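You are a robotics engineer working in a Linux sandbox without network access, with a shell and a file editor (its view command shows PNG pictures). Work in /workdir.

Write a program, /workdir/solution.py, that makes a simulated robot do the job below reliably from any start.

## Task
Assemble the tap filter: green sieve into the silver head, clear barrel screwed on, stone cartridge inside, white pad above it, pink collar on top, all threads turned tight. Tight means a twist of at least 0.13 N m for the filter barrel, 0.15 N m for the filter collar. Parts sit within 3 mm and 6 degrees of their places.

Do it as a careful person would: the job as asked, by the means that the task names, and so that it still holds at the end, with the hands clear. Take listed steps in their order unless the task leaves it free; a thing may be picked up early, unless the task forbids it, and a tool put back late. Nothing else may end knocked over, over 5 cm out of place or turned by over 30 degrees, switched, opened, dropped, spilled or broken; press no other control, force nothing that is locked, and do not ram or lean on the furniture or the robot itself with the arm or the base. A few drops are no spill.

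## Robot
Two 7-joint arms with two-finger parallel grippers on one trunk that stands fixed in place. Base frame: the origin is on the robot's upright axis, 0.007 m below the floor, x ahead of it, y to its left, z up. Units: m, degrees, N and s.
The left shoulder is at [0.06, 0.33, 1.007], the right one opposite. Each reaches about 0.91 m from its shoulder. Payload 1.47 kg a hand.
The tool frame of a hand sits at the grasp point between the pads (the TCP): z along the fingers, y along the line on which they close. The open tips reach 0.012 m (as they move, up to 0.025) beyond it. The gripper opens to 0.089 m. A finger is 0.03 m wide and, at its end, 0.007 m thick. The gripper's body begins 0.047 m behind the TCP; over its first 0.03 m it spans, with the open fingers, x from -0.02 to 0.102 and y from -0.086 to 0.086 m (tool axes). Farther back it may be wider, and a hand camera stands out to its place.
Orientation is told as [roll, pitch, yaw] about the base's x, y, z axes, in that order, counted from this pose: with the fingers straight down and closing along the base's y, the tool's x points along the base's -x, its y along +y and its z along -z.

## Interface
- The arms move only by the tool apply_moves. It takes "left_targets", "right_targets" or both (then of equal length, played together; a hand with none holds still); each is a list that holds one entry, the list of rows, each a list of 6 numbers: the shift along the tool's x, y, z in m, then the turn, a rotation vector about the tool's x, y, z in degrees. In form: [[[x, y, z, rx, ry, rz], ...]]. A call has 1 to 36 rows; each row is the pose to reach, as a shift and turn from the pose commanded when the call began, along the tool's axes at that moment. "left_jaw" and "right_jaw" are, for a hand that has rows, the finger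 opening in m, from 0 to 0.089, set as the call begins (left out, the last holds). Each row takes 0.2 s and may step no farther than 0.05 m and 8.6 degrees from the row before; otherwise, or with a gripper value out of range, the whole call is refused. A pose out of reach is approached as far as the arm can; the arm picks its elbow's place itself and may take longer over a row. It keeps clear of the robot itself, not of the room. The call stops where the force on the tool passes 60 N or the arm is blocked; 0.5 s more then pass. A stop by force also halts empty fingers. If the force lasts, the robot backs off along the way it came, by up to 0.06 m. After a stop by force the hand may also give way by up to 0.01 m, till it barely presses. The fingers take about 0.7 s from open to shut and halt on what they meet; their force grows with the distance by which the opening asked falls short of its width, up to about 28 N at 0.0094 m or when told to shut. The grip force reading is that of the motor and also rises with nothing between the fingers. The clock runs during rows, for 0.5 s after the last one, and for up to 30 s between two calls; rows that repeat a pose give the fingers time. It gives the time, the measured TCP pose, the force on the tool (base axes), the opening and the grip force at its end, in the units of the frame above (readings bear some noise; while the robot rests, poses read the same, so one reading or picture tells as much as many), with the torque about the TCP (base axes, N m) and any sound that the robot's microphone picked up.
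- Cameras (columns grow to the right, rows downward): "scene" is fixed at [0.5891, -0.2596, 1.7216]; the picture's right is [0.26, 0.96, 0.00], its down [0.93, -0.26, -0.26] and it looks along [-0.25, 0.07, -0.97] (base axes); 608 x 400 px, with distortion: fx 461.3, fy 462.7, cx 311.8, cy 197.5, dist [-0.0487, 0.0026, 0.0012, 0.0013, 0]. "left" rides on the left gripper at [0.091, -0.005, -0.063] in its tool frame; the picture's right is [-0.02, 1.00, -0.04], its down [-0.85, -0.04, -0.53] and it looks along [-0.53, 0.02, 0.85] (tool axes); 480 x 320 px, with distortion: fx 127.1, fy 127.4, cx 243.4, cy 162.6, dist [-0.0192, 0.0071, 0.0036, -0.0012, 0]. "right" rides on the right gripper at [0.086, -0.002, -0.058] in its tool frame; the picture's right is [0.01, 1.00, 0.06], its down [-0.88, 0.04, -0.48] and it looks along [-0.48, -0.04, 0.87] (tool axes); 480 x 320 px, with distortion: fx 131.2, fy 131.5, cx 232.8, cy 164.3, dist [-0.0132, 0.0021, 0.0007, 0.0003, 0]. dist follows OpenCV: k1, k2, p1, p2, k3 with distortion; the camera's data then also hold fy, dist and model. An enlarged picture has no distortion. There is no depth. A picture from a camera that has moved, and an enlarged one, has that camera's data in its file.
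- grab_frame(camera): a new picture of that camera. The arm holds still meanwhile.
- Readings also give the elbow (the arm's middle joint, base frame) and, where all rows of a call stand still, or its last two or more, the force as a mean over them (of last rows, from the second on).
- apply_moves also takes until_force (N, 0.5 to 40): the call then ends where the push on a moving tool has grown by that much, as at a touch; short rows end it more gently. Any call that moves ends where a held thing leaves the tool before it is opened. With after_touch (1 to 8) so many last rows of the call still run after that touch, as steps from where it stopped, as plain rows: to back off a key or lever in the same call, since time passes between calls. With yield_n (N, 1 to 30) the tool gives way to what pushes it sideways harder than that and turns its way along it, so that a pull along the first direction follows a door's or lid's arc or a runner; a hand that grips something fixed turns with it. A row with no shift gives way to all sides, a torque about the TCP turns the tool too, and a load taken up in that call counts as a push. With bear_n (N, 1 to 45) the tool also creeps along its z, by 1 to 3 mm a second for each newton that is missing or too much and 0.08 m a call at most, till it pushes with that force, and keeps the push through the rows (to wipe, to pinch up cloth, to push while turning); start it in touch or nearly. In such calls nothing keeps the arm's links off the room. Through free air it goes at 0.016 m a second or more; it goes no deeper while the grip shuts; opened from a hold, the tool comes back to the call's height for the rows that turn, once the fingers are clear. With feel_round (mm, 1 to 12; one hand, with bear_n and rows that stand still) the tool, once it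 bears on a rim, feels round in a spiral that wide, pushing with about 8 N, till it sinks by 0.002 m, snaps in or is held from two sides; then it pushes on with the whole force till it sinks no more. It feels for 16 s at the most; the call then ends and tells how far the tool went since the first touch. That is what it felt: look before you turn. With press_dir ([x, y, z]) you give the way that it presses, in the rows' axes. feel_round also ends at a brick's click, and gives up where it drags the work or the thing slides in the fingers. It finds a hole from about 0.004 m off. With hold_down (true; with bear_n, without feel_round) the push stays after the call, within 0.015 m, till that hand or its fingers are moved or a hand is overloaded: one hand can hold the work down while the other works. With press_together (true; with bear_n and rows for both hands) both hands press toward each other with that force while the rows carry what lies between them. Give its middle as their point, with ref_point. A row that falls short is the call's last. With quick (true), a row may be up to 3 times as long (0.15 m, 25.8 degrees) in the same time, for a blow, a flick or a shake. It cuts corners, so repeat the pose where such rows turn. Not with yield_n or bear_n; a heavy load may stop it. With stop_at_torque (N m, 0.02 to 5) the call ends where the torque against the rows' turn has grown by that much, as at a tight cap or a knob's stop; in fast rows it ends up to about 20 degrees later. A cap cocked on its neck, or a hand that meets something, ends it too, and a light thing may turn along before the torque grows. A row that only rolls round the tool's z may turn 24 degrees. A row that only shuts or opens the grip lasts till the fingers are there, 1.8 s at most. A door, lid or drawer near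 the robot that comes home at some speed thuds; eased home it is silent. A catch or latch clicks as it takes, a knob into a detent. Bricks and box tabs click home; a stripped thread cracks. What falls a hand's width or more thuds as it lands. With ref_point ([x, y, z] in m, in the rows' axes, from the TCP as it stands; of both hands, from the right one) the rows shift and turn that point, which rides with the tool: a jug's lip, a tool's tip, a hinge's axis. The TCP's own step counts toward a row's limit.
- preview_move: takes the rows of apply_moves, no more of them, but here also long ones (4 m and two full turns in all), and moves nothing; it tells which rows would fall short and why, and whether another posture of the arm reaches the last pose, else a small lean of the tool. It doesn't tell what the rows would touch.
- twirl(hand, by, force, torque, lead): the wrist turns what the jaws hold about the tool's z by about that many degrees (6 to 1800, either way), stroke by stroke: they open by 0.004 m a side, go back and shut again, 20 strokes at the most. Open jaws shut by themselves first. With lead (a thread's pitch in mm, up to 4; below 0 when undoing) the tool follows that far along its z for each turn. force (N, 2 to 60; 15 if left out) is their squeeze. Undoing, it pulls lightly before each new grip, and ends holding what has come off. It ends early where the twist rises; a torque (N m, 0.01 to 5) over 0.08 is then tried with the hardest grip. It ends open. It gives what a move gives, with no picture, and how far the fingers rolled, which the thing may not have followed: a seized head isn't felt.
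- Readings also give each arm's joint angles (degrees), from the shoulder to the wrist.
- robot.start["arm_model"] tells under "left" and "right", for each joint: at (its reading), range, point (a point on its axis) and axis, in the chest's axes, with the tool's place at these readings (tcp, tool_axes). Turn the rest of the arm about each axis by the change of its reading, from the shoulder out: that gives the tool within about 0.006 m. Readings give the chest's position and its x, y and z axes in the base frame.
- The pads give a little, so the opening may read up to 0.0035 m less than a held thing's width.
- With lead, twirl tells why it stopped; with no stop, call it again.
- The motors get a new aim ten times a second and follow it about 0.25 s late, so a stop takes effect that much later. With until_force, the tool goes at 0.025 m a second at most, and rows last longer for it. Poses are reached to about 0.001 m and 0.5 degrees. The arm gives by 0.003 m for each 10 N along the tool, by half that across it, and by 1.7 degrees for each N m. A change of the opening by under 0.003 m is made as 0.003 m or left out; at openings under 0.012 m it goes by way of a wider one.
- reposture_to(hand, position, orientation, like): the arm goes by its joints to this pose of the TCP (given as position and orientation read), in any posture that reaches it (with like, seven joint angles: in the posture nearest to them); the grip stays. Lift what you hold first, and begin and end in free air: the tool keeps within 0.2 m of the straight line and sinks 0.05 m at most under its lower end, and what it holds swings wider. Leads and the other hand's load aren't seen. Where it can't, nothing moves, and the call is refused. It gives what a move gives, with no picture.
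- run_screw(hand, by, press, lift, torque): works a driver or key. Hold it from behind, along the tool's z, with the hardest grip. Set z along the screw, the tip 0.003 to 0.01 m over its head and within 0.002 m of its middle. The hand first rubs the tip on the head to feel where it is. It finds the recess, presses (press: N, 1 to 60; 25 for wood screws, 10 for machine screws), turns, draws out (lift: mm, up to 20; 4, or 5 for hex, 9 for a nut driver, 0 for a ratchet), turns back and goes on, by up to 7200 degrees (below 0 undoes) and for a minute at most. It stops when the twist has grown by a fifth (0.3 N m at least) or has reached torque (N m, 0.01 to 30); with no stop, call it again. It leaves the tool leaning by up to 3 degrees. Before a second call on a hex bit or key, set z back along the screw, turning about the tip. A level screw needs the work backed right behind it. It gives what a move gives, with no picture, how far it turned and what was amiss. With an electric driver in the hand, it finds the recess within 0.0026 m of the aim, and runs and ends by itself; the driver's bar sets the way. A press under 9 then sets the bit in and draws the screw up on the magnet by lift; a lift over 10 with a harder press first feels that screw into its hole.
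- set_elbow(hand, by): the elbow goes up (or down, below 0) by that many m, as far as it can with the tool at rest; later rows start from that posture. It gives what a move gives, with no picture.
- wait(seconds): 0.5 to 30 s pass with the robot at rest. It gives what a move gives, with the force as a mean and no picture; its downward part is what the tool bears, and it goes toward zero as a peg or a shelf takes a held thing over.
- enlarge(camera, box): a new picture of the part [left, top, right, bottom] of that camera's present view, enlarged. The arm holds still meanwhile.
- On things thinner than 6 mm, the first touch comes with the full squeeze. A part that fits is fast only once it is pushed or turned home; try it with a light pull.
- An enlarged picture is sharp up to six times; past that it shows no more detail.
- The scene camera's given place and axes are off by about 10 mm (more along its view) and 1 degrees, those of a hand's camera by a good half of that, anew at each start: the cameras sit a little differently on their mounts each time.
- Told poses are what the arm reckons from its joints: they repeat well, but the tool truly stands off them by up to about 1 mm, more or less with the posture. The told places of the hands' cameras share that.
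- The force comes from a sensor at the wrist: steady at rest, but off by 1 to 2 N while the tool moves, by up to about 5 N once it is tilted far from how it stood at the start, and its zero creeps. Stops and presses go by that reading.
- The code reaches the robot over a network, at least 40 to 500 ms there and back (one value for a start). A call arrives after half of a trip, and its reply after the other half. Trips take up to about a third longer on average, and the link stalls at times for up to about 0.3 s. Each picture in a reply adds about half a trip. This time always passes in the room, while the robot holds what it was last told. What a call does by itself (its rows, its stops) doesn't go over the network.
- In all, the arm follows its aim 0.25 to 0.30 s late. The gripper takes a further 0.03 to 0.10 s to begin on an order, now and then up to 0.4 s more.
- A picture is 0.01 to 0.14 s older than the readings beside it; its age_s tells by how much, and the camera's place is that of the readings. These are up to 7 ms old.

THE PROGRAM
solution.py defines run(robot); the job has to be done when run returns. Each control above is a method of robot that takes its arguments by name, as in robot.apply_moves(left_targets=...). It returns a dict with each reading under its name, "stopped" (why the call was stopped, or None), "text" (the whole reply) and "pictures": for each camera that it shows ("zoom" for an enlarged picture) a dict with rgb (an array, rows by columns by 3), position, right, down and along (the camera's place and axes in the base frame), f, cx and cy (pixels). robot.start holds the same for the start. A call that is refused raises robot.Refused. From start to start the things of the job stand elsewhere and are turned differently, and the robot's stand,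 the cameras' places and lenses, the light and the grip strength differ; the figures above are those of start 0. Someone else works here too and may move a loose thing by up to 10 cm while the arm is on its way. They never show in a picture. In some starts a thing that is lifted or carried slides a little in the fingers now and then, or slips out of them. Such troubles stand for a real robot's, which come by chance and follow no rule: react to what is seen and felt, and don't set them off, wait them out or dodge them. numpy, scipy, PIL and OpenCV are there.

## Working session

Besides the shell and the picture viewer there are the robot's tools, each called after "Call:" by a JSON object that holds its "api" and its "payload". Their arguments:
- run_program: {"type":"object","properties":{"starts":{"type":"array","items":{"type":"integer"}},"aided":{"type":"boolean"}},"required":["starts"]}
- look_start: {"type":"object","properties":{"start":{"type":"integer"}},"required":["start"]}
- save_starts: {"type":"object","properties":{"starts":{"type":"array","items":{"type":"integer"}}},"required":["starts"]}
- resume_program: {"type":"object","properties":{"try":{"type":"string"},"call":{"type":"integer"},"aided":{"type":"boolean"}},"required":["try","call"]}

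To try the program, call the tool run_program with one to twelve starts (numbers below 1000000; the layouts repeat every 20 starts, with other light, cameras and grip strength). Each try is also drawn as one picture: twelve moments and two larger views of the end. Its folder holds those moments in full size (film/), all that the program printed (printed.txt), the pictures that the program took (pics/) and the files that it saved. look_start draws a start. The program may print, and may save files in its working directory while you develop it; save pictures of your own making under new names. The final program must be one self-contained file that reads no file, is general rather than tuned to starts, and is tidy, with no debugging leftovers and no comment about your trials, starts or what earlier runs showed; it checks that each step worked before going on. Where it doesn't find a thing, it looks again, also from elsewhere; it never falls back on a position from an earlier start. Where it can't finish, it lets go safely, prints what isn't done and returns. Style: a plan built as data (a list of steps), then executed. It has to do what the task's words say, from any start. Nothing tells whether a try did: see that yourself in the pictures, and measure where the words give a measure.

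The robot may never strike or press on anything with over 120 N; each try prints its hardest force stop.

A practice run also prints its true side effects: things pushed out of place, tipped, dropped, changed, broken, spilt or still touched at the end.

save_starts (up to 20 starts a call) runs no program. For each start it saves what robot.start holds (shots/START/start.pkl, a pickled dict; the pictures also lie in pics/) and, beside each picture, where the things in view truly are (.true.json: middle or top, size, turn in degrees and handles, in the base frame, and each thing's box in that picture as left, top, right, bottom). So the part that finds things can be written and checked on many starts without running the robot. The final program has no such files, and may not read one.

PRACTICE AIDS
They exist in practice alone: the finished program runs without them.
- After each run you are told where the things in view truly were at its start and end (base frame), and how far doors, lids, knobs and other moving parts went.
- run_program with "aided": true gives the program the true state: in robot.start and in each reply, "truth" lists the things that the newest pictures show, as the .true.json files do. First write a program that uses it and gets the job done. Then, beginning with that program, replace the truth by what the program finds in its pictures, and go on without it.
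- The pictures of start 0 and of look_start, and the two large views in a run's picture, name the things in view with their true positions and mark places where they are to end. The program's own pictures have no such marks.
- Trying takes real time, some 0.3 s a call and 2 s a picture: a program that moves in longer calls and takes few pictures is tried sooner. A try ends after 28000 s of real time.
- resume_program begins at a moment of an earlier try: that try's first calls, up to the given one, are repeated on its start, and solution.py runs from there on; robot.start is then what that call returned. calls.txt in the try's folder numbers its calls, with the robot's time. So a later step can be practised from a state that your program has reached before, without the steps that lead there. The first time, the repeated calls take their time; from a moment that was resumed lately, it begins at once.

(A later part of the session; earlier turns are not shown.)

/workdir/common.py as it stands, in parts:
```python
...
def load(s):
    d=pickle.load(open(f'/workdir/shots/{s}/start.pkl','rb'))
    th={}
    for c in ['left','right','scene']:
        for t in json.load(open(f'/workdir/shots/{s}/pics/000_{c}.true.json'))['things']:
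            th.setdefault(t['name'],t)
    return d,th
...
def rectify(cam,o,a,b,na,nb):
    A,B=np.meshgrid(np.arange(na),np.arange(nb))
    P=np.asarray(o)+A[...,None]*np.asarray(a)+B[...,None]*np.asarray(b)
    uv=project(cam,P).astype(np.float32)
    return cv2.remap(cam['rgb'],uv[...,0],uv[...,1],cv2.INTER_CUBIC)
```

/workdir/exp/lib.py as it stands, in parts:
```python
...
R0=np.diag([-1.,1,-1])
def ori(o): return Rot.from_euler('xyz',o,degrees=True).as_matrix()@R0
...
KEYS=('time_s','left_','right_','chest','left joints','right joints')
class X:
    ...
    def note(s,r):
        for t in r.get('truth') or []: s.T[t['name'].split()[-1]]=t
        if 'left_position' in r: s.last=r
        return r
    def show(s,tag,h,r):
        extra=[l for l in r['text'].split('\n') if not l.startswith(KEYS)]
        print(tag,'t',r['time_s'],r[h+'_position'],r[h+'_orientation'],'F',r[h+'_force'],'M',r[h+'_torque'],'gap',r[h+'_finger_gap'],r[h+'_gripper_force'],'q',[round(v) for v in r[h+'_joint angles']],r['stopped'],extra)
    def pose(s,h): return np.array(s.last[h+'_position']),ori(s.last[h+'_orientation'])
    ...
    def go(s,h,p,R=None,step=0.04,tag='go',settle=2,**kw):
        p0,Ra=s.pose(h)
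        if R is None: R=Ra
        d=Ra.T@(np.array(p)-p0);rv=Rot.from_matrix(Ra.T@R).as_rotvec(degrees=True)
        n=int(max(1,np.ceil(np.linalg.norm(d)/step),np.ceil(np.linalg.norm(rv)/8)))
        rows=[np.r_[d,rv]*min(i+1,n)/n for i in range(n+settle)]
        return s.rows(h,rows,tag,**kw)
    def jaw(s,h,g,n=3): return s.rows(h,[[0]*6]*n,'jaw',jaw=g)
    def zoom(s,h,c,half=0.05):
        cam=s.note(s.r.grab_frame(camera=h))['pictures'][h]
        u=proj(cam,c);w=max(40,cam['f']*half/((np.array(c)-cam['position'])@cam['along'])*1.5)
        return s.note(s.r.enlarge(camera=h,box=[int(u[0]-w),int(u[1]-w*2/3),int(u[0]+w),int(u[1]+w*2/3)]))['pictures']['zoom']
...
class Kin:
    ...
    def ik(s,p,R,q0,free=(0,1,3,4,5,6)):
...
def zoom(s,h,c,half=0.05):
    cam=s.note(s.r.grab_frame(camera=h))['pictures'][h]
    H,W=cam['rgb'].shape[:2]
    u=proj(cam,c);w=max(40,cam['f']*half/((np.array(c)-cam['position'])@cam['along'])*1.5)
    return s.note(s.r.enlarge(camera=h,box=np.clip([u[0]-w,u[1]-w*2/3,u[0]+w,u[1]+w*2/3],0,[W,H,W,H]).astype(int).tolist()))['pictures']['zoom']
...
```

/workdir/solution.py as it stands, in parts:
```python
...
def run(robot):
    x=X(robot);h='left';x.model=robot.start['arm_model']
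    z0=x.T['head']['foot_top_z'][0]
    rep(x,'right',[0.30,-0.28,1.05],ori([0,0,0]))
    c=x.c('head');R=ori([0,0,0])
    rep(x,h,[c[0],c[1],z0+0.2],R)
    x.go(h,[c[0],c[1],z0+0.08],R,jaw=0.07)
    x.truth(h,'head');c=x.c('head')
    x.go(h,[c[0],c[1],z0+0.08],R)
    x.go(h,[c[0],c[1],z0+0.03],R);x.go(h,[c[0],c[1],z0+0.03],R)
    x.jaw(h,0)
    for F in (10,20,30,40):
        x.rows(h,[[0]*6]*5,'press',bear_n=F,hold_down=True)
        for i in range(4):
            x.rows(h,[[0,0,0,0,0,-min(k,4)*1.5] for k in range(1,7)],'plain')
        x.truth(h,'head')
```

Call:
{"api": "run_program", "payload": {"starts": [10,7,6,3], "aided": true}}

```text
start 10: the program ran to its end; ended at 51 s after 32 calls; force stops 0; side effects: tf head is still touched; picture: runs/009_start10/film.png
truly, at the start (base frame, m): filter head middle [0.503, -0.077, 0.768], turned 68.0 degrees; filter sieve middle [0.475, -0.338, 0.766], turned -8.0 degrees; stone cartridge middle [0.472, -0.216, 0.772], turned -42.0 degrees; filter pad middle [0.335, -0.409, 0.761], turned 69.0 degrees; filter barrel middle [0.427, -0.037, 0.782], turned -16.0 degrees; filter collar middle [0.543, -0.258, 0.768], turned -50.0 degrees; measuring jug middle [0.662, -0.283, 0.828], turned -145.0 degrees; kitchen scale tare button middle [0.594, 0.066, 0.775], slid to -0.0 (shut 0.0, open 0.002); dial middle [0.704, -0.122, 0.803], turned to 0.0 degrees (shut 0.0, open 355.0); kitchen timer middle [0.704, -0.122, 0.773], turned -122.0 degrees; kitchen scale middle [0.66, 0.144, 0.765], turned -73.0 degrees; rice cooker heat dial middle [0.764, -0.392, 0.807], turned to 210.0 degrees (shut 210.0, open 0.0)
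truly, at the end (base frame, m): filter head middle [0.519, -0.076, 0.768], turned 156.0 degrees; filter sieve middle [0.475, -0.338, 0.766], turned -8.0 degrees; stone cartridge middle [0.472, -0.216, 0.772], turned -42.0 degrees; filter pad middle [0.335, -0.409, 0.761], turned 69.0 degrees; filter barrel middle [0.427, -0.037, 0.782], turned -16.0 degrees; filter collar middle [0.543, -0.258, 0.768], turned -50.0 degrees; kitchen scale tare button middle [0.594, 0.066, 0.775], slid to -0.0 (shut 0.0, open 0.002); kitchen timer middle [0.704, -0.122, 0.773], turned -122.0 degrees; dial middle [0.704, -0.122, 0.803], turned to 0.0 degrees (shut 0.0, open 355.0); measuring jug middle [0.662, -0.283, 0.828], turned -145.0 degrees; kitchen scale middle [0.66, 0.144, 0.765], turned -73.0 degrees; top drawer middle [0.529, 0.148, 0.625], slid to 0.0 (shut 0.0, open 0.38); middle drawer middle [0.496, 0.15, 0.478], slid to 0.0329 (shut 0.0, open 0.38); rice cooker heat dial middle [0.764, -0.392, 0.807], turned to 210.0 degrees (shut 210.0, open 0.0); food cupboard door middle [0.304, -0.302, 0.472], turned to 0.0 degrees (shut 0.0, open 88.0)
truly, parts that move: kitchen scale tare button slides from 0 (shut) to 2 (open) mm: -0 at the start, -0 to -0 on the way, -0 at the end; dial turns from 0 (shut) to 355 (open) degrees: 0 at the start, 0 to 0 on the way, 0 at the end; rice cooker heat dial turns from 210 (shut) to 0 (open) degrees: 210 at the start, 210 to 210 on the way, 210 at the end; top drawer slides from 0 (shut) to 380 (open) mm: 0 at the start, 0 to 0 on the way, 0 at the end; middle drawer slides from 0 (shut) to 380 (open) mm: 32.9 at the start, 32.9 to 32.9 on the way, 32.9 at the end; food cupboard door turns from 0 (shut) to 88 (open) degrees: 0 at the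 start, 0 to 0 on the way, 0 at the end
27.7 q [43, 38, 0, 94, 0, 47, -114] None []
plain t 25.5 [0.5074, -0.08, 0.7814] [-0.6, -0.2, 30.0] F [-0.1, 1.3, 15.9] M [0.21, 0.06, 0.03] gap 0.0449 25.9 q [44, 39, -1, 94, 1, 46, -108] None []
plain t 27.4 [0.5075, -0.0798, 0.7812] [-0.5, -0.5, 35.7] F [0.6, -0.4, 13.5] M [0.22, 0.08, -0.04] gap 0.0449 25.2 q [45, 39, -2, 94, 2, 47, -103] None []
plain t 29.4 [0.5078, -0.0795, 0.7812] [-0.4, -0.3, 41.7] F [0.4, 0.9, 15.0] M [0.22, 0.19, -0.02] gap 0.0445 26.0 q [45, 39, -4, 94, 3, 47, -97] None []
plain t 31.3 [0.5081, -0.0795, 0.781] [-0.4, -0.3, 48.0] F [0.4, 1.3, 15.3] M [0.26, 0.22, -0.04] gap 0.0445 25.7 q [46, 39, -5, 94, 4, 47, -92] None []
   truth head {'centre': [0.508, -0.08, 0.768], 'yaw': 110.0, 'tilt': 0, 'foot_top_z': [0.756, 0.78]}
press t 33.4 [0.5092, -0.0813, 0.7811] [-0.5, -0.3, 48.0] F [-3.1, 3.1, 29.5] M [0.45, 0.35, -0.03] gap 0.0445 25.7 q [46, 39, -4, 93, 4, 47, -92] None []
plain t 35.3 [0.511, -0.0817, 0.781] [-0.6, 0.0, 53.8] F [1.0, 1.8, 28.7] M [0.38, 0.36, -0.06] gap 0.0449 25.9 q [47, 40, -5, 93, 5, 47, -87] None []
plain t 37.2 [0.5114, -0.0814, 0.7808] [-0.6, 0.1, 59.6] F [1.6, 1.3, 28.7] M [0.4, 0.36, -0.08] gap 0.0445 26.2 q [48, 40, -6, 93, 6, 47, -82] None []
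plain t 39.2 [0.5111, -0.0809, 0.7808] [-0.7, 0.2, 65.8] F [2.1, 1.3, 27.1] M [0.27, 0.42, -0.06] gap 0.0449 26.1 q [48, 40, -8, 93, 6, 47, -76] None []
plain t 41.2 [0.5109, -0.0812, 0.7805] [-0.9, 0.3, 72.1] F [-1.1, 3.0, 28.5] M [0.13, 0.13, -0.01] gap 0.0449 27.4 q [50, 40, -9, 93, 7, 47, -70] None []
   truth head {'centre': [0.512, -0.082, 0.768], 'yaw': 133.0, 'tilt': 0, 'foot_top_z': [0.756, 0.78]}
press t 43.2 [0.5125, -0.0832, 0.7793] [-1.2, 0.2, 72.3] F [-3.6, 4.8, 39.5] M [0.29, 0.22, 0.07] gap 0.0452 27.7 q [50, 40, -9, 93, 7, 47, -70] None []
plain t 45.1 [0.5142, -0.0819, 0.7792] [-1.1, 0.4, 77.5] F [1.9, 3.3, 36.9] M [0.45, 0.45, -0.2] gap 0.0452 26.6 q [50, 40, -10, 93, 8, 47, -65] None []
plain t 47.1 [0.516, -0.0797, 0.7792] [-1.1, 0.4, 83.4] F [3.1, 5.3, 37.9] M [0.53, 0.55, -0.28] gap 0.0452 27.6 q [51, 40, -11, 92, 9, 47, -60] None []
plain t 49.0 [0.5176, -0.078, 0.7793] [-1.1, 0.3, 89.7] F [3.3, 7.8, 38.3] M [0.47, 0.29, -0.4] gap 0.0452 27.1 q [52, 41, -12, 92, 10, 47, -54] None []
plain t 50.9 [0.5185, -0.0759, 0.7792] [-1.1, 0.2, 95.4] F [4.1, 10.2, 38.9] M [0.45, 0.5, -0.47] gap 0.0452 27.1 q [52, 41, -13, 92, 11, 47, -49] None []
   truth head {'centre': [0.519, -0.076, 0.768], 'yaw': 156.0, 'tilt': 0, 'foot_top_z': [0.756, 0.78]}

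start 7: the program ran to its end; ended at 48 s after 32 calls; force stops 0; side effects: tf head is still touched; picture: runs/009_start7/film.png
truly, at the start (base frame, m): filter head middle [0.558, 0.04, 0.757], turned 33.0 degrees; filter sieve middle [0.478, 0.073, 0.755], turned -144.0 degrees; stone cartridge middle [0.534, -0.178, 0.761], turned 41.0 degrees; filter pad middle [0.526, -0.048, 0.751], turned 107.0 degrees; filter barrel middle [0.437, -0.183, 0.77], turned 112.0 degrees; filter collar middle [0.657, -0.294, 0.758], turned 36.0 degrees; kitchen scale tare button middle [0.582, 0.181, 0.765], slid to -0.0 (shut 0.0, open 0.002); kitchen scale middle [0.617, 0.276, 0.755], turned -53.0 degrees; dial middle [0.71, 0.041, 0.794], turned to 0.0 degrees (shut 0.0, open 355.0); measuring jug middle [0.743, -0.108, 0.819], turned -68.0 degrees; kitchen timer middle [0.71, 0.041, 0.764], turned -51.0 degrees
truly, at the end (base frame, m): filter head middle [0.572, 0.044, 0.757], turned 126.0 degrees; filter sieve middle [0.478, 0.073, 0.755], turned -144.0 degrees; stone cartridge middle [0.534, -0.178, 0.761], turned 41.0 degrees; filter pad middle [0.526, -0.048, 0.751], turned 107.0 degrees; filter barrel middle [0.437, -0.183, 0.77], turned 112.0 degrees; filter collar middle [0.657, -0.294, 0.758], turned 36.0 degrees; kitchen scale tare button middle [0.582, 0.181, 0.765], slid to -0.0 (shut 0.0, open 0.002); kitchen timer middle [0.71, 0.041, 0.764], turned -51.0 degrees; dial middle [0.71, 0.041, 0.794], turned to 0.0 degrees (shut 0.0, open 355.0); measuring jug middle [0.743, -0.108, 0.819], turned -68.0 degrees; kitchen scale middle [0.617, 0.276, 0.755], turned -53.0 degrees; top drawer middle [0.498, 0.269, 0.616], slid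 to 0.0 (shut 0.0, open 0.38); rice cooker heat dial middle [0.854, -0.199, 0.8], turned to 210.0 degrees (shut 210.0, open 0.0); middle drawer middle [0.498, 0.269, 0.468], slid to 0.0 (shut 0.0, open 0.38); dish rack middle [0.942, 0.249, 0.806], turned -82.0 degrees; food cupboard door middle [0.378, -0.219, 0.463], turned to 0.0 degrees (shut 0.0, open 88.0)
truly, parts that move: kitchen scale tare button slides from 0 (shut) to 2 (open) mm: -0 at the start, -0 to -0 on the way, -0 at the end; dial turns from 0 (shut) to 355 (open) degrees: 0 at the start, 0 to 0 on the way, 0 at the end; top drawer slides from 0 (shut) to 380 (open) mm: 0 at the start, 0 to 0 on the way, 0 at the end; rice cooker heat dial turns from 210 (shut) to 0 (open) degrees: 210 at the start, 210 to 210 on the way, 210 at the end; middle drawer slides from 0 (shut) to 380 (open) mm: 0 at the start, 0 to 0 on the way, 0 at the end; food cupboard door turns from 0 (shut) to 88 (open) degrees: 0 at the start, 0 to 0 on the way, 0 at the end
 -1, 102, 1, 43, -126] None []
plain t 23.6 [0.5627, 0.0383, 0.7743] [-0.8, -0.5, 29.8] F [-0.4, 0.8, 17.3] M [0.09, 0.13, -0.08] gap 0.0413 27.5 q [32, 35, -2, 102, 2, 42, -121] None []
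plain t 25.4 [0.5634, 0.0377, 0.774] [-0.7, -0.4, 35.5] F [-0.8, 0.7, 16.6] M [0.01, 0.12, -0.05] gap 0.0413 27.6 q [33, 35, -3, 102, 2, 42, -116] None []
plain t 27.2 [0.5635, 0.0384, 0.7738] [-0.8, -0.3, 42.1] F [2.1, -0.5, 14.5] M [0.17, 0.04, -0.03] gap 0.0413 27.3 q [34, 35, -4, 102, 3, 42, -110] None []
plain t 29.2 [0.5635, 0.0383, 0.7736] [-0.8, -0.4, 48.0] F [2.3, -0.3, 14.4] M [0.1, 0.1, -0.02] gap 0.0413 27.7 q [35, 35, -5, 102, 4, 42, -104] None []
   truth head {'centre': [0.563, 0.037, 0.757], 'yaw': 78.0, 'tilt': 0, 'foot_top_z': [0.746, 0.769]}
press t 31.0 [0.5637, 0.0382, 0.7716] [-0.7, 0.0, 48.0] F [-6.2, 4.2, 30.4] M [0.2, 0.34, -0.02] gap 0.0421 27.7 q [34, 36, -5, 101, 4, 42, -105] None []
plain t 32.9 [0.5656, 0.0382, 0.7714] [-0.9, -0.1, 54.0] F [-3.1, 3.2, 29.4] M [0.31, 0.38, -0.05] gap 0.0421 27.8 q [35, 36, -6, 101, 5, 42, -99] None []
plain t 34.7 [0.5668, 0.0388, 0.7712] [-0.8, 0.1, 59.8] F [-0.9, 3.9, 29.1] M [0.27, 0.53, -0.04] gap 0.0421 27.7 q [36, 36, -7, 101, 6, 43, -94] None []
plain t 36.5 [0.5674, 0.0397, 0.7711] [-0.8, 0.1, 65.9] F [0.3, 4.4, 28.7] M [0.31, 0.51, -0.09] gap 0.0421 27.6 q [37, 36, -8, 101, 7, 43, -89] None []
plain t 38.4 [0.5677, 0.04, 0.7706] [-1.0, 0.0, 71.9] F [-0.4, 6.0, 28.5] M [0.19, 0.12, -0.3] gap 0.0421 27.7 q [38, 36, -9, 101, 8, 42, -83] None []
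   truth head {'centre': [0.568, 0.038, 0.757], 'yaw': 102.0, 'tilt': 0, 'foot_top_z': [0.746, 0.769]}
press t 40.2 [0.5677, 0.0398, 0.7706] [-0.8, 0.1, 71.9] F [-6.4, 9.9, 42.5] M [0.26, 0.62, -0.28] gap 0.0421 28.0 q [38, 36, -9, 101, 8, 43, -83] None []
plain t 42.0 [0.5691, 0.0412, 0.7704] [-0.5, 0.2, 77.8] F [-3.2, 9.1, 39.7] M [0.5, 0.76, -0.47] gap 0.0421 28.3 q [38, 37, -10, 100, 9, 43, -78] None []
plain t 43.9 [0.57, 0.0428, 0.7704] [-0.4, 0.2, 83.5] F [0.7, 9.3, 37.0] M [0.38, 0.77, -0.47] gap 0.0421 27.6 q [39, 37, -11, 100, 10, 44, -73] None []
plain t 45.7 [0.5711, 0.0441, 0.7704] [-0.4, 0.0, 89.8] F [-2.1, 12.5, 40.1] M [0.42, 0.78, -0.56] gap 0.0421 28.0 q [40, 37, -12, 100, 11, 44, -68] None []
plain t 47.5 [0.5712, 0.0452, 0.7704] [-0.4, 0.0, 95.8] F [1.9, 11.9, 37.3] M [0.28, 0.82, -0.5] gap 0.0421 28.5 q [41, 37, -14, 100, 12, 44, -62] None []
   truth head {'centre': [0.572, 0.044, 0.757], 'yaw': 126.0, 'tilt': 0, 'foot_top_z': [0.746, 0.769]}

start 6: the program ran to its end; ended at 49 s after 32 calls; force stops 0; side effects: tf head is still touched; picture: runs/009_start6/film.png
truly, at the start (base frame, m): filter head middle [0.644, 0.165, 0.753], turned -54.0 degrees; filter sieve middle [0.46, 0.121, 0.751], turned -179.0 degrees; stone cartridge middle [0.536, 0.029, 0.757], turned -126.0 degrees; filter pad middle [0.526, -0.113, 0.746], turned 86.0 degrees; filter barrel middle [0.513, 0.128, 0.767], turned 155.0 degrees; filter collar middle [0.663, -0.05, 0.754], turned 60.0 degrees; kitchen scale tare button middle [0.59, 0.342, 0.76], slid to -0.0 (shut 0.0, open 0.002); kitchen scale middle [0.69, 0.366, 0.75], turned -109.0 degrees; top drawer middle [0.55, 0.339, 0.611], slid to 0.0267 (shut 0.0, open 0.38)
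truly, at the end (base frame, m): filter head middle [0.657, 0.168, 0.753], turned 35.0 degrees; filter sieve middle [0.46, 0.121, 0.751], turned -179.0 degrees; stone cartridge middle [0.536, 0.029, 0.757], turned -126.0 degrees; filter pad middle [0.526, -0.113, 0.746], turned 86.0 degrees; filter barrel middle [0.513, 0.128, 0.767], turned 155.0 degrees; filter collar middle [0.663, -0.05, 0.754], turned 60.0 degrees; kitchen timer middle [0.819, 0.153, 0.758], turned -53.0 degrees; dial middle [0.819, 0.153, 0.789], turned to 0.0 degrees (shut 0.0, open 355.0); kitchen scale tare button middle [0.59, 0.342, 0.76], slid to -0.0 (shut 0.0, open 0.002); kitchen scale middle [0.69, 0.366, 0.75], turned -109.0 degrees; top drawer middle [0.55, 0.339, 0.611], slid to 0.0267 (shut 0.0, open 0.38); measuring jug middle [0.8, -0.074, 0.813], turned -87.0 degrees; middle drawer middle [0.575, 0.345, 0.463], slid to 0.0 (shut 0.0, open 0.38); rice cooker heat dial middle [1.015, 0.009, 0.791], turned to 210.0 degrees (shut 210.0, open 0.0); dish rack middle [1.027, 0.352, 0.8], turned -80.0 degrees
truly, parts that move: kitchen scale tare button slides from 0 (shut) to 2 (open) mm: -0 at the start, -0 to -0 on the way, -0 at the end; top drawer slides from 0 (shut) to 380 (open) mm: 26.7 at the start, 26.7 to 26.7 on the way, 26.7 at the end; dial turns from 0 (shut) to 355 (open) degrees: 0 at the start, 0 to 0 on the way, 0 at the end; rice cooker heat dial turns from 210 (shut) to 0 (open) degrees: 210 at the start, 210 to 210 on the way, 210 at the end; middle drawer slides from 0 (shut) to 380 (open) mm: 0 at the start, 0 to 0 on the way, 0 at the end
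41, -1, 93, 1, 46, -141] None []
plain t 24.7 [0.6494, 0.1646, 0.7684] [-0.2, -0.5, 30.0] F [-2.9, 1.7, 18.0] M [0.21, 0.24, -0.05] gap 0.0451 25.9 q [18, 41, -3, 92, 2, 46, -136] None []
plain t 26.6 [0.6502, 0.1656, 0.7684] [-0.3, -0.7, 35.9] F [1.5, 1.7, 15.1] M [0.21, 0.2, -0.02] gap 0.0451 26.3 q [19, 41, -4, 92, 3, 46, -130] None []
plain t 28.4 [0.6506, 0.1667, 0.7683] [-0.4, -0.9, 42.0] F [2.3, 1.9, 14.9] M [0.16, 0.22, -0.05] gap 0.0451 25.8 q [20, 41, -5, 92, 4, 46, -125] None []
plain t 30.3 [0.6509, 0.1664, 0.7683] [-0.5, -0.9, 48.0] F [2.8, 2.5, 14.9] M [0.33, 0.01, -0.07] gap 0.0451 26.4 q [21, 41, -6, 92, 5, 46, -119] None []
   truth head {'centre': [0.651, 0.165, 0.753], 'yaw': -11.0, 'tilt': 0, 'foot_top_z': [0.741, 0.765]}
press t 32.1 [0.6511, 0.1663, 0.7681] [-0.6, -0.6, 48.1] F [-7.8, 5.1, 30.7] M [0.23, 0.28, 0.0] gap 0.0451 26.1 q [20, 41, -6, 92, 5, 46, -119] None []
plain t 34.0 [0.6521, 0.1652, 0.7672] [-1.1, -0.7, 53.6] F [-3.7, 2.5, 26.5] M [0.11, 0.14, -0.11] gap 0.0451 26.1 q [21, 42, -7, 92, 6, 45, -114] None []
plain t 35.9 [0.6529, 0.1647, 0.7668] [-1.1, -0.8, 59.7] F [0.0, 2.5, 24.7] M [0.12, 0.35, -0.12] gap 0.0451 26.7 q [22, 42, -8, 92, 7, 45, -109] None []
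plain t 37.7 [0.6532, 0.1654, 0.7668] [-1.2, -0.5, 65.7] F [1.7, 2.6, 24.2] M [0.04, 0.41, -0.09] gap 0.0456 26.7 q [23, 42, -9, 92, 8, 45, -103] None []
plain t 39.6 [0.6533, 0.1658, 0.7667] [-1.2, -0.5, 71.9] F [0.9, 2.8, 24.6] M [0.03, 0.39, -0.11] gap 0.0456 26.9 q [24, 42, -10, 92, 9, 46, -98] None []
   truth head {'centre': [0.653, 0.165, 0.753], 'yaw': 12.0, 'tilt': 0, 'foot_top_z': [0.741, 0.765]}
press t 41.4 [0.6534, 0.1658, 0.7664] [-1.2, -0.4, 71.9] F [-8.1, 5.2, 40.3] M [0.12, 0.55, -0.07] gap 0.0456 27.5 q [24, 42, -10, 92, 9, 46, -98] None []
plain t 43.3 [0.6552, 0.1659, 0.766] [-1.1, -0.2, 77.6] F [-3.2, 4.7, 37.5] M [0.22, 0.61, -0.18] gap 0.0459 27.1 q [24, 43, -11, 91, 10, 46, -93] None []
plain t 45.1 [0.6561, 0.1667, 0.7657] [-1.1, 0.1, 84.1] F [-0.7, 5.2, 36.3] M [-0.01, 0.79, -0.13] gap 0.0459 27.1 q [25, 43, -12, 91, 11, 46, -87] None []
plain t 47.0 [0.6563, 0.1665, 0.765] [-1.4, 0.0, 89.5] F [1.0, 4.5, 35.3] M [0.02, 0.77, -0.26] gap 0.0465 27.8 q [26, 43, -13, 91, 12, 46, -82] None []
plain t 48.8 [0.6564, 0.1683, 0.765] [-1.4, 0.1, 95.5] F [-2.4, 5.7, 36.0] M [0.26, -0.01, -0.28] gap 0.0465 27.7 q [27, 43, -14, 91, 13, 46, -77] None []
   truth head {'centre': [0.657, 0.168, 0.753], 'yaw': 35.0, 'tilt': 0, 'foot_top_z': [0.741, 0.765]}

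start 3: the program ran to its end; ended at 46 s after 32 calls; force stops 0; side effects: tf head is still touched; picture: runs/009_start3/film.png
truly, at the start (base frame, m): filter head middle [0.553, 0.112, 0.769], turned 63.0 degrees; filter sieve middle [0.601, -0.261, 0.767], turned 49.0 degrees; stone cartridge middle [0.448, -0.351, 0.773], turned -84.0 degrees; filter pad middle [0.509, -0.083, 0.762], turned 91.0 degrees; filter barrel middle [0.413, -0.229, 0.784], turned 120.0 degrees; filter collar middle [0.479, -0.018, 0.77], turned 162.0 degrees; measuring jug middle [0.696, -0.159, 0.829], turned -39.0 degrees; dial middle [0.655, -0.024, 0.805], turned to 0.0 degrees (shut 0.0, open 355.0); kitchen scale tare button middle [0.617, 0.254, 0.776], slid to -0.0 (shut 0.0, open 0.002); kitchen timer middle [0.655, -0.024, 0.774], turned -71.0 degrees; kitchen scale middle [0.715, 0.225, 0.766], turned -139.0 degrees; top drawer middle [0.578, 0.215, 0.627], slid to 0.0 (shut 0.0, open 0.38)
truly, at the end (base frame, m): filter head middle [0.566, 0.111, 0.769], turned 154.0 degrees; filter sieve middle [0.601, -0.261, 0.767], turned 49.0 degrees; stone cartridge middle [0.448, -0.351, 0.773], turned -84.0 degrees; filter pad middle [0.509, -0.083, 0.762], turned 91.0 degrees; filter barrel middle [0.413, -0.229, 0.784], turned 120.0 degrees; filter collar middle [0.479, -0.018, 0.77], turned 162.0 degrees; kitchen scale tare button middle [0.617, 0.254, 0.776], slid to -0.0 (shut 0.0, open 0.002); kitchen timer middle [0.655, -0.024, 0.774], turned -71.0 degrees; dial middle [0.655, -0.024, 0.805], turned to 0.0 degrees (shut 0.0, open 355.0); top drawer middle [0.578, 0.215, 0.627], slid to 0.0 (shut 0.0, open 0.38); kitchen scale middle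 [0.715, 0.225, 0.766], turned -139.0 degrees; measuring jug middle [0.696, -0.159, 0.829], turned -39.0 degrees; rolling pin middle [0.569, 0.115, 0.47], turned -1.0 degrees; middle drawer middle [0.51, 0.216, 0.479], slid to 0.0683 (shut 0.0, open 0.38)
truly, parts that move: dial turns from 0 (shut) to 355 (open) degrees: 0 at the start, 0 to 0 on the way, 0 at the end; kitchen scale tare button slides from 0 (shut) to 2 (open) mm: -0 at the start, -0 to -0 on the way, -0 at the end; top drawer slides from 0 (shut) to 380 (open) mm: 0 at the start, 0 to 0 on the way, 0 at the end; middle drawer slides from 0 (shut) to 380 (open) mm: 68.3 at the start, 68.3 to 68.3 on the way, 68.3 at the end
, 111, 3, 40, -134] None []
plain t 22.6 [0.5584, 0.1104, 0.7859] [-0.4, -0.5, 29.8] F [-0.4, 0.3, 17.9] M [0.25, 0.09, -0.11] gap 0.0456 26.9 q [29, 28, -5, 111, 4, 40, -129] None []
plain t 24.4 [0.5593, 0.1108, 0.786] [-0.7, -0.5, 36.1] F [1.3, 0.8, 17.3] M [0.29, 0.14, -0.08] gap 0.0456 28.0 q [30, 28, -6, 111, 4, 40, -123] None []
plain t 26.3 [0.5594, 0.1107, 0.7858] [-0.7, -0.4, 41.9] F [3.3, -0.7, 15.5] M [0.16, 0.13, -0.08] gap 0.0456 26.8 q [30, 28, -7, 111, 5, 40, -118] None []
plain t 28.1 [0.5593, 0.1114, 0.7858] [-0.7, -0.4, 48.0] F [1.9, 1.9, 16.5] M [0.15, 0.11, -0.08] gap 0.0456 26.6 q [31, 28, -8, 111, 6, 40, -112] None []
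   truth head {'centre': [0.56, 0.111, 0.769], 'yaw': 109.0, 'tilt': 0, 'foot_top_z': [0.757, 0.782]}
press t 29.8 [0.5594, 0.1113, 0.7856] [-0.9, -0.3, 48.1] F [-5.1, 4.5, 29.3] M [0.18, 0.24, 0.02] gap 0.0456 27.0 q [31, 28, -8, 111, 6, 40, -112] None []
plain t 31.6 [0.5603, 0.1103, 0.783] [-1.2, -0.2, 53.8] F [-1.0, 2.2, 24.4] M [0.05, 0.02, -0.07] gap 0.0456 27.2 q [32, 29, -9, 111, 7, 39, -107] None []
plain t 33.4 [0.5604, 0.1098, 0.7826] [-1.2, -0.2, 59.7] F [-1.8, 1.2, 25.5] M [0.21, 0.06, -0.04] gap 0.046 27.5 q [33, 29, -10, 111, 7, 39, -102] None []
plain t 35.2 [0.5614, 0.1099, 0.7826] [-1.2, -0.1, 65.8] F [4.4, -0.5, 21.2] M [0.27, 0.24, -0.11] gap 0.046 27.4 q [34, 29, -11, 111, 8, 39, -96] None []
plain t 37.0 [0.5612, 0.1105, 0.7826] [-0.9, 0.1, 71.9] F [2.9, 0.9, 20.7] M [0.07, 0.3, 0.02] gap 0.046 27.2 q [35, 29, -12, 111, 9, 40, -91] None []
   truth head {'centre': [0.562, 0.11, 0.769], 'yaw': 131.0, 'tilt': 0, 'foot_top_z': [0.757, 0.782]}
press t 38.8 [0.5613, 0.1104, 0.7824] [-0.9, 0.2, 71.9] F [-8.3, 4.9, 40.7] M [0.23, 0.45, -0.01] gap 0.0456 27.6 q [35, 29, -12, 111, 9, 40, -91] None []
plain t 40.6 [0.5629, 0.1096, 0.7823] [-1.3, 0.3, 77.7] F [-3.5, 3.5, 38.5] M [0.33, 0.46, -0.15] gap 0.046 27.6 q [36, 30, -13, 111, 10, 40, -85] None []
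plain t 42.4 [0.5642, 0.1096, 0.782] [-1.2, 0.3, 83.7] F [1.5, 2.4, 34.7] M [0.26, 0.55, -0.19] gap 0.046 27.8 q [37, 30, -14, 110, 11, 40, -80] None []
plain t 44.2 [0.5647, 0.1094, 0.7814] [-1.7, 0.6, 89.8] F [4.5, 1.9, 31.4] M [0.07, 0.46, -0.08] gap 0.0464 28.4 q [38, 30, -15, 111, 12, 39, -74] None []
plain t 46.1 [0.5656, 0.1102, 0.7814] [-1.4, 0.5, 95.6] F [0.2, 3.3, 34.8] M [0.2, -0.35, -0.2] gap 0.0464 27.9 q [38, 30, -16, 110, 12, 40, -69] None []
   truth head {'centre': [0.566, 0.111, 0.769], 'yaw': 154.0, 'tilt': 0, 'foot_top_z': [0.757, 0.782]}
```

```bash
cd /workdir; python3 - <<'EOF'
from common import *
out=[]
for s in (0,20,1,21,16,36,17,37):
    d,th=load(s);z0=th['filter head']['foot_top_z'][0]
    r=0.0025
    im=rectify(d['pictures']['scene'],[0.0,-0.8,z0],[0,r,0],[r,0,0],480,440)[:,:,::-1].copy()
    im=(255*(im/255.)**0.7).astype(np.uint8)
    for i in range(0,480,40):
        cv2.line(im,(i,0),(i,6),(0,255,0),1);cv2.putText(im,'%.1f'%(i*r-0.8),(i,16),0,0.35,(0,0,255))
        cv2.line(im,(0,i),(6,i),(0,255,0),1);cv2.putText(im,'%.1f'%(i*r),(6,i+4),0,0.35,(0,0,255))
    for n,t in th.items():
        c=t['centre'];cv2.circle(im,(int((c[1]+0.8)/r),int(c[0]/r)),2,(0,255,255),-1)
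    out.append(im)
cv2.imwrite('tmp/a.png',np.vstack([np.hstack(out[0::2]),np.hstack(out[1::2])]))
EOF
```

```text
(no output)
```

View /workdir/tmp/a.png

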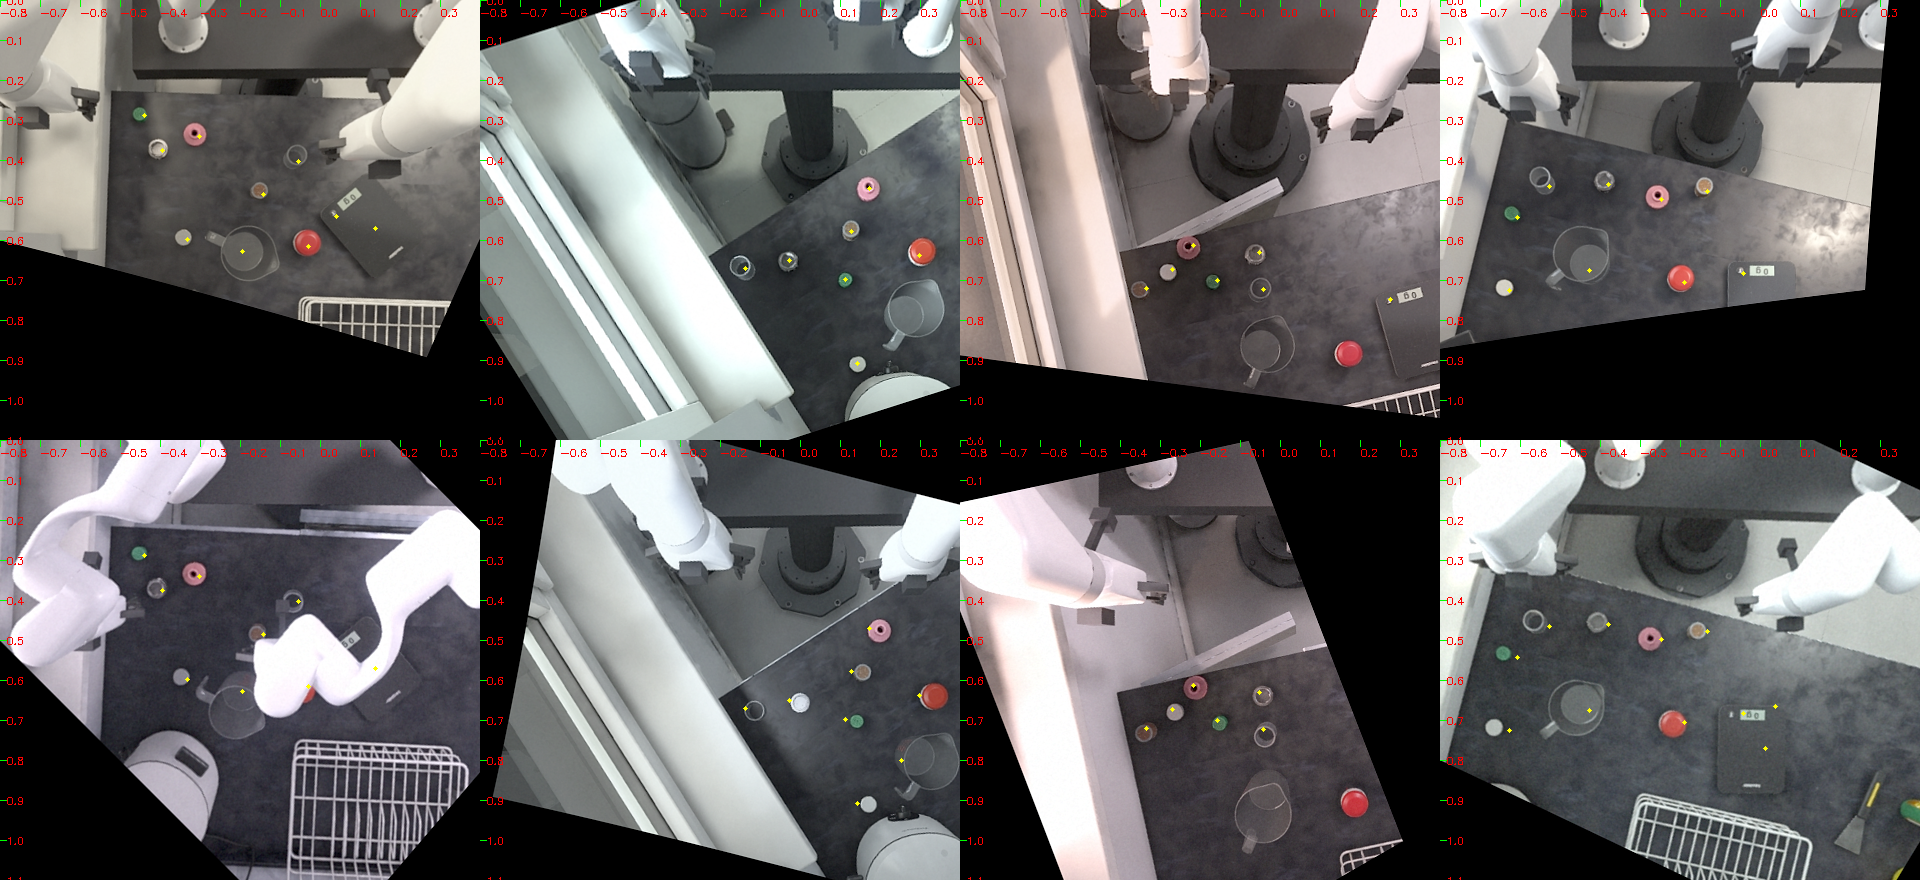

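```bash
cd /workdir; cat > exp/e5.py <<'EOF'
def run(robot):
    x=X(robot);x.model=robot.start['arm_model']
    log=[]
    x.show=lambda tag,h,r: log.append((tag,h,r['time_s'],r[h+'_position'],r[h+'_finger_gap'],r['stopped'],[l for l in r['text'].split('\n') if not l.startswith(KEYS)]))
    z0=x.T['head']['foot_top_z'][0]
    def rp(h,p,R):
        k=Kin(x.model[h],np.array([0,0,1.007]))
        az=np.degrees(np.arctan2(p[1]-k.pt[0][1],p[0]-0.06))*k.ax[0][2]
        q,e=k.ik(np.array(p),R,[az,0,0,110,0,70,0])
        r=x.note(robot.reposture_to(hand=h,position=[float(v) for v in p],orientation=Rot.from_matrix(R@R0).as_euler('xyz',degrees=True).tolist(),like=q.tolist()))
        x.show('rep',h,r)
    x.go('left',[0.38,0.25,1.08])
    p=x.pose('right')[0]
    x.go('right',[0.34,max(p[1],-0.36),1.09])
    rp('left',[0.33,0.36,1.08],ori([0,0,180]))
    rp('right',[0.28,-0.13,1.08],ori([0,0,-100]))
    x.note(robot.grab_frame(camera='scene'))
    for j in range(3):
        for i in range(3):
            x.note(robot.enlarge(camera='scene',box=[i*190,j*125,i*190+228,j*125+150]))
    rp('right',[0.42,-0.12,1.09],Rot.from_euler('z',20,degrees=True).as_matrix()@Rot.from_euler('y',-45,degrees=True).as_matrix()@ori([0,0,180]))
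    x.note(robot.grab_frame(camera='right'))
    rp('right',[0.30,-0.28,1.09],ori([0,0,-100]))
    json.dump(x.T,open('truth0.json','w'))
    h='left'
    for n in ('sieve','barrel','cartridge','pad','collar','head'):
        c=x.c(n)
        if np.hypot(c[0]-0.06,c[1]-0.33)>0.685 or ('jug' in x.T and np.linalg.norm((x.c('jug')-c)[:2])<0.19) or c[1]<-0.19: continue
        R=ori([0,0,150])
        rp(h,[c[0],c[1],z0+0.2],R)
        zg=z0+max(0.028,x.T[n]['size'][2]+0.008 if n in('sieve','barrel','cartridge') else 0)
        x.go(h,[c[0],c[1],zg+0.04],R,jaw=0.07)
        x.zoom(h,c);c2=x.c(n)
        if np.linalg.norm(c2-c)>0.003:
            print('MOVED',n,c,c2);c=c2
            if np.hypot(c[0]-0.06,c[1]-0.33)>0.685: 
                x.go(h,x.pose(h)[0]+[0,0,0.1],R);continue
            x.go(h,[c[0],c[1],zg+0.05],R)
        x.go(h,[c[0],c[1],zg],R);x.jaw(h,0)
        def chk(tag,r):
            x.note(robot.grab_frame(camera=h))
            off=(x.c(n)-x.pose(h)[0]-[0,0,c[2]-zg])*1000
            if np.abs(off).max()>1.6 or r['stopped'] or x.T[n]['tilt']>1: print(n,tag,off.round(1),'tilt',x.T[n]['tilt'],'gap',r[h+'_finger_gap'],'lift',round(x.pose(h)[0][2]-zg,3),r['stopped'])
            return r['stopped']
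        if not chk('lift',x.go(h,[c[0],c[1],zg+0.1],R,step=0.02)):
            if not chk('carry',x.go(h,[c[0]-0.02,c[1]+0.12,zg+0.1],R,step=0.02)):
                if not chk('back',x.go(h,[c[0],c[1],zg+0.1],R,step=0.02)):
                    x.go(h,[c[0],c[1],zg+0.015],R);x.go(h,[c[0],c[1],zg-0.002],R,step=0.003,until_force=3)
        x.jaw(h,0.07);x.go(h,np.r_[x.pose(h)[0][:2],z0+0.2],R)
        print('done',n)
    print([l for l in log if l[-1] and 'force on the tool changed' not in l[-1][0]])
EOF
cat exp/lib.py exp/e5.py > solution.py
```

```text
(no output)
```

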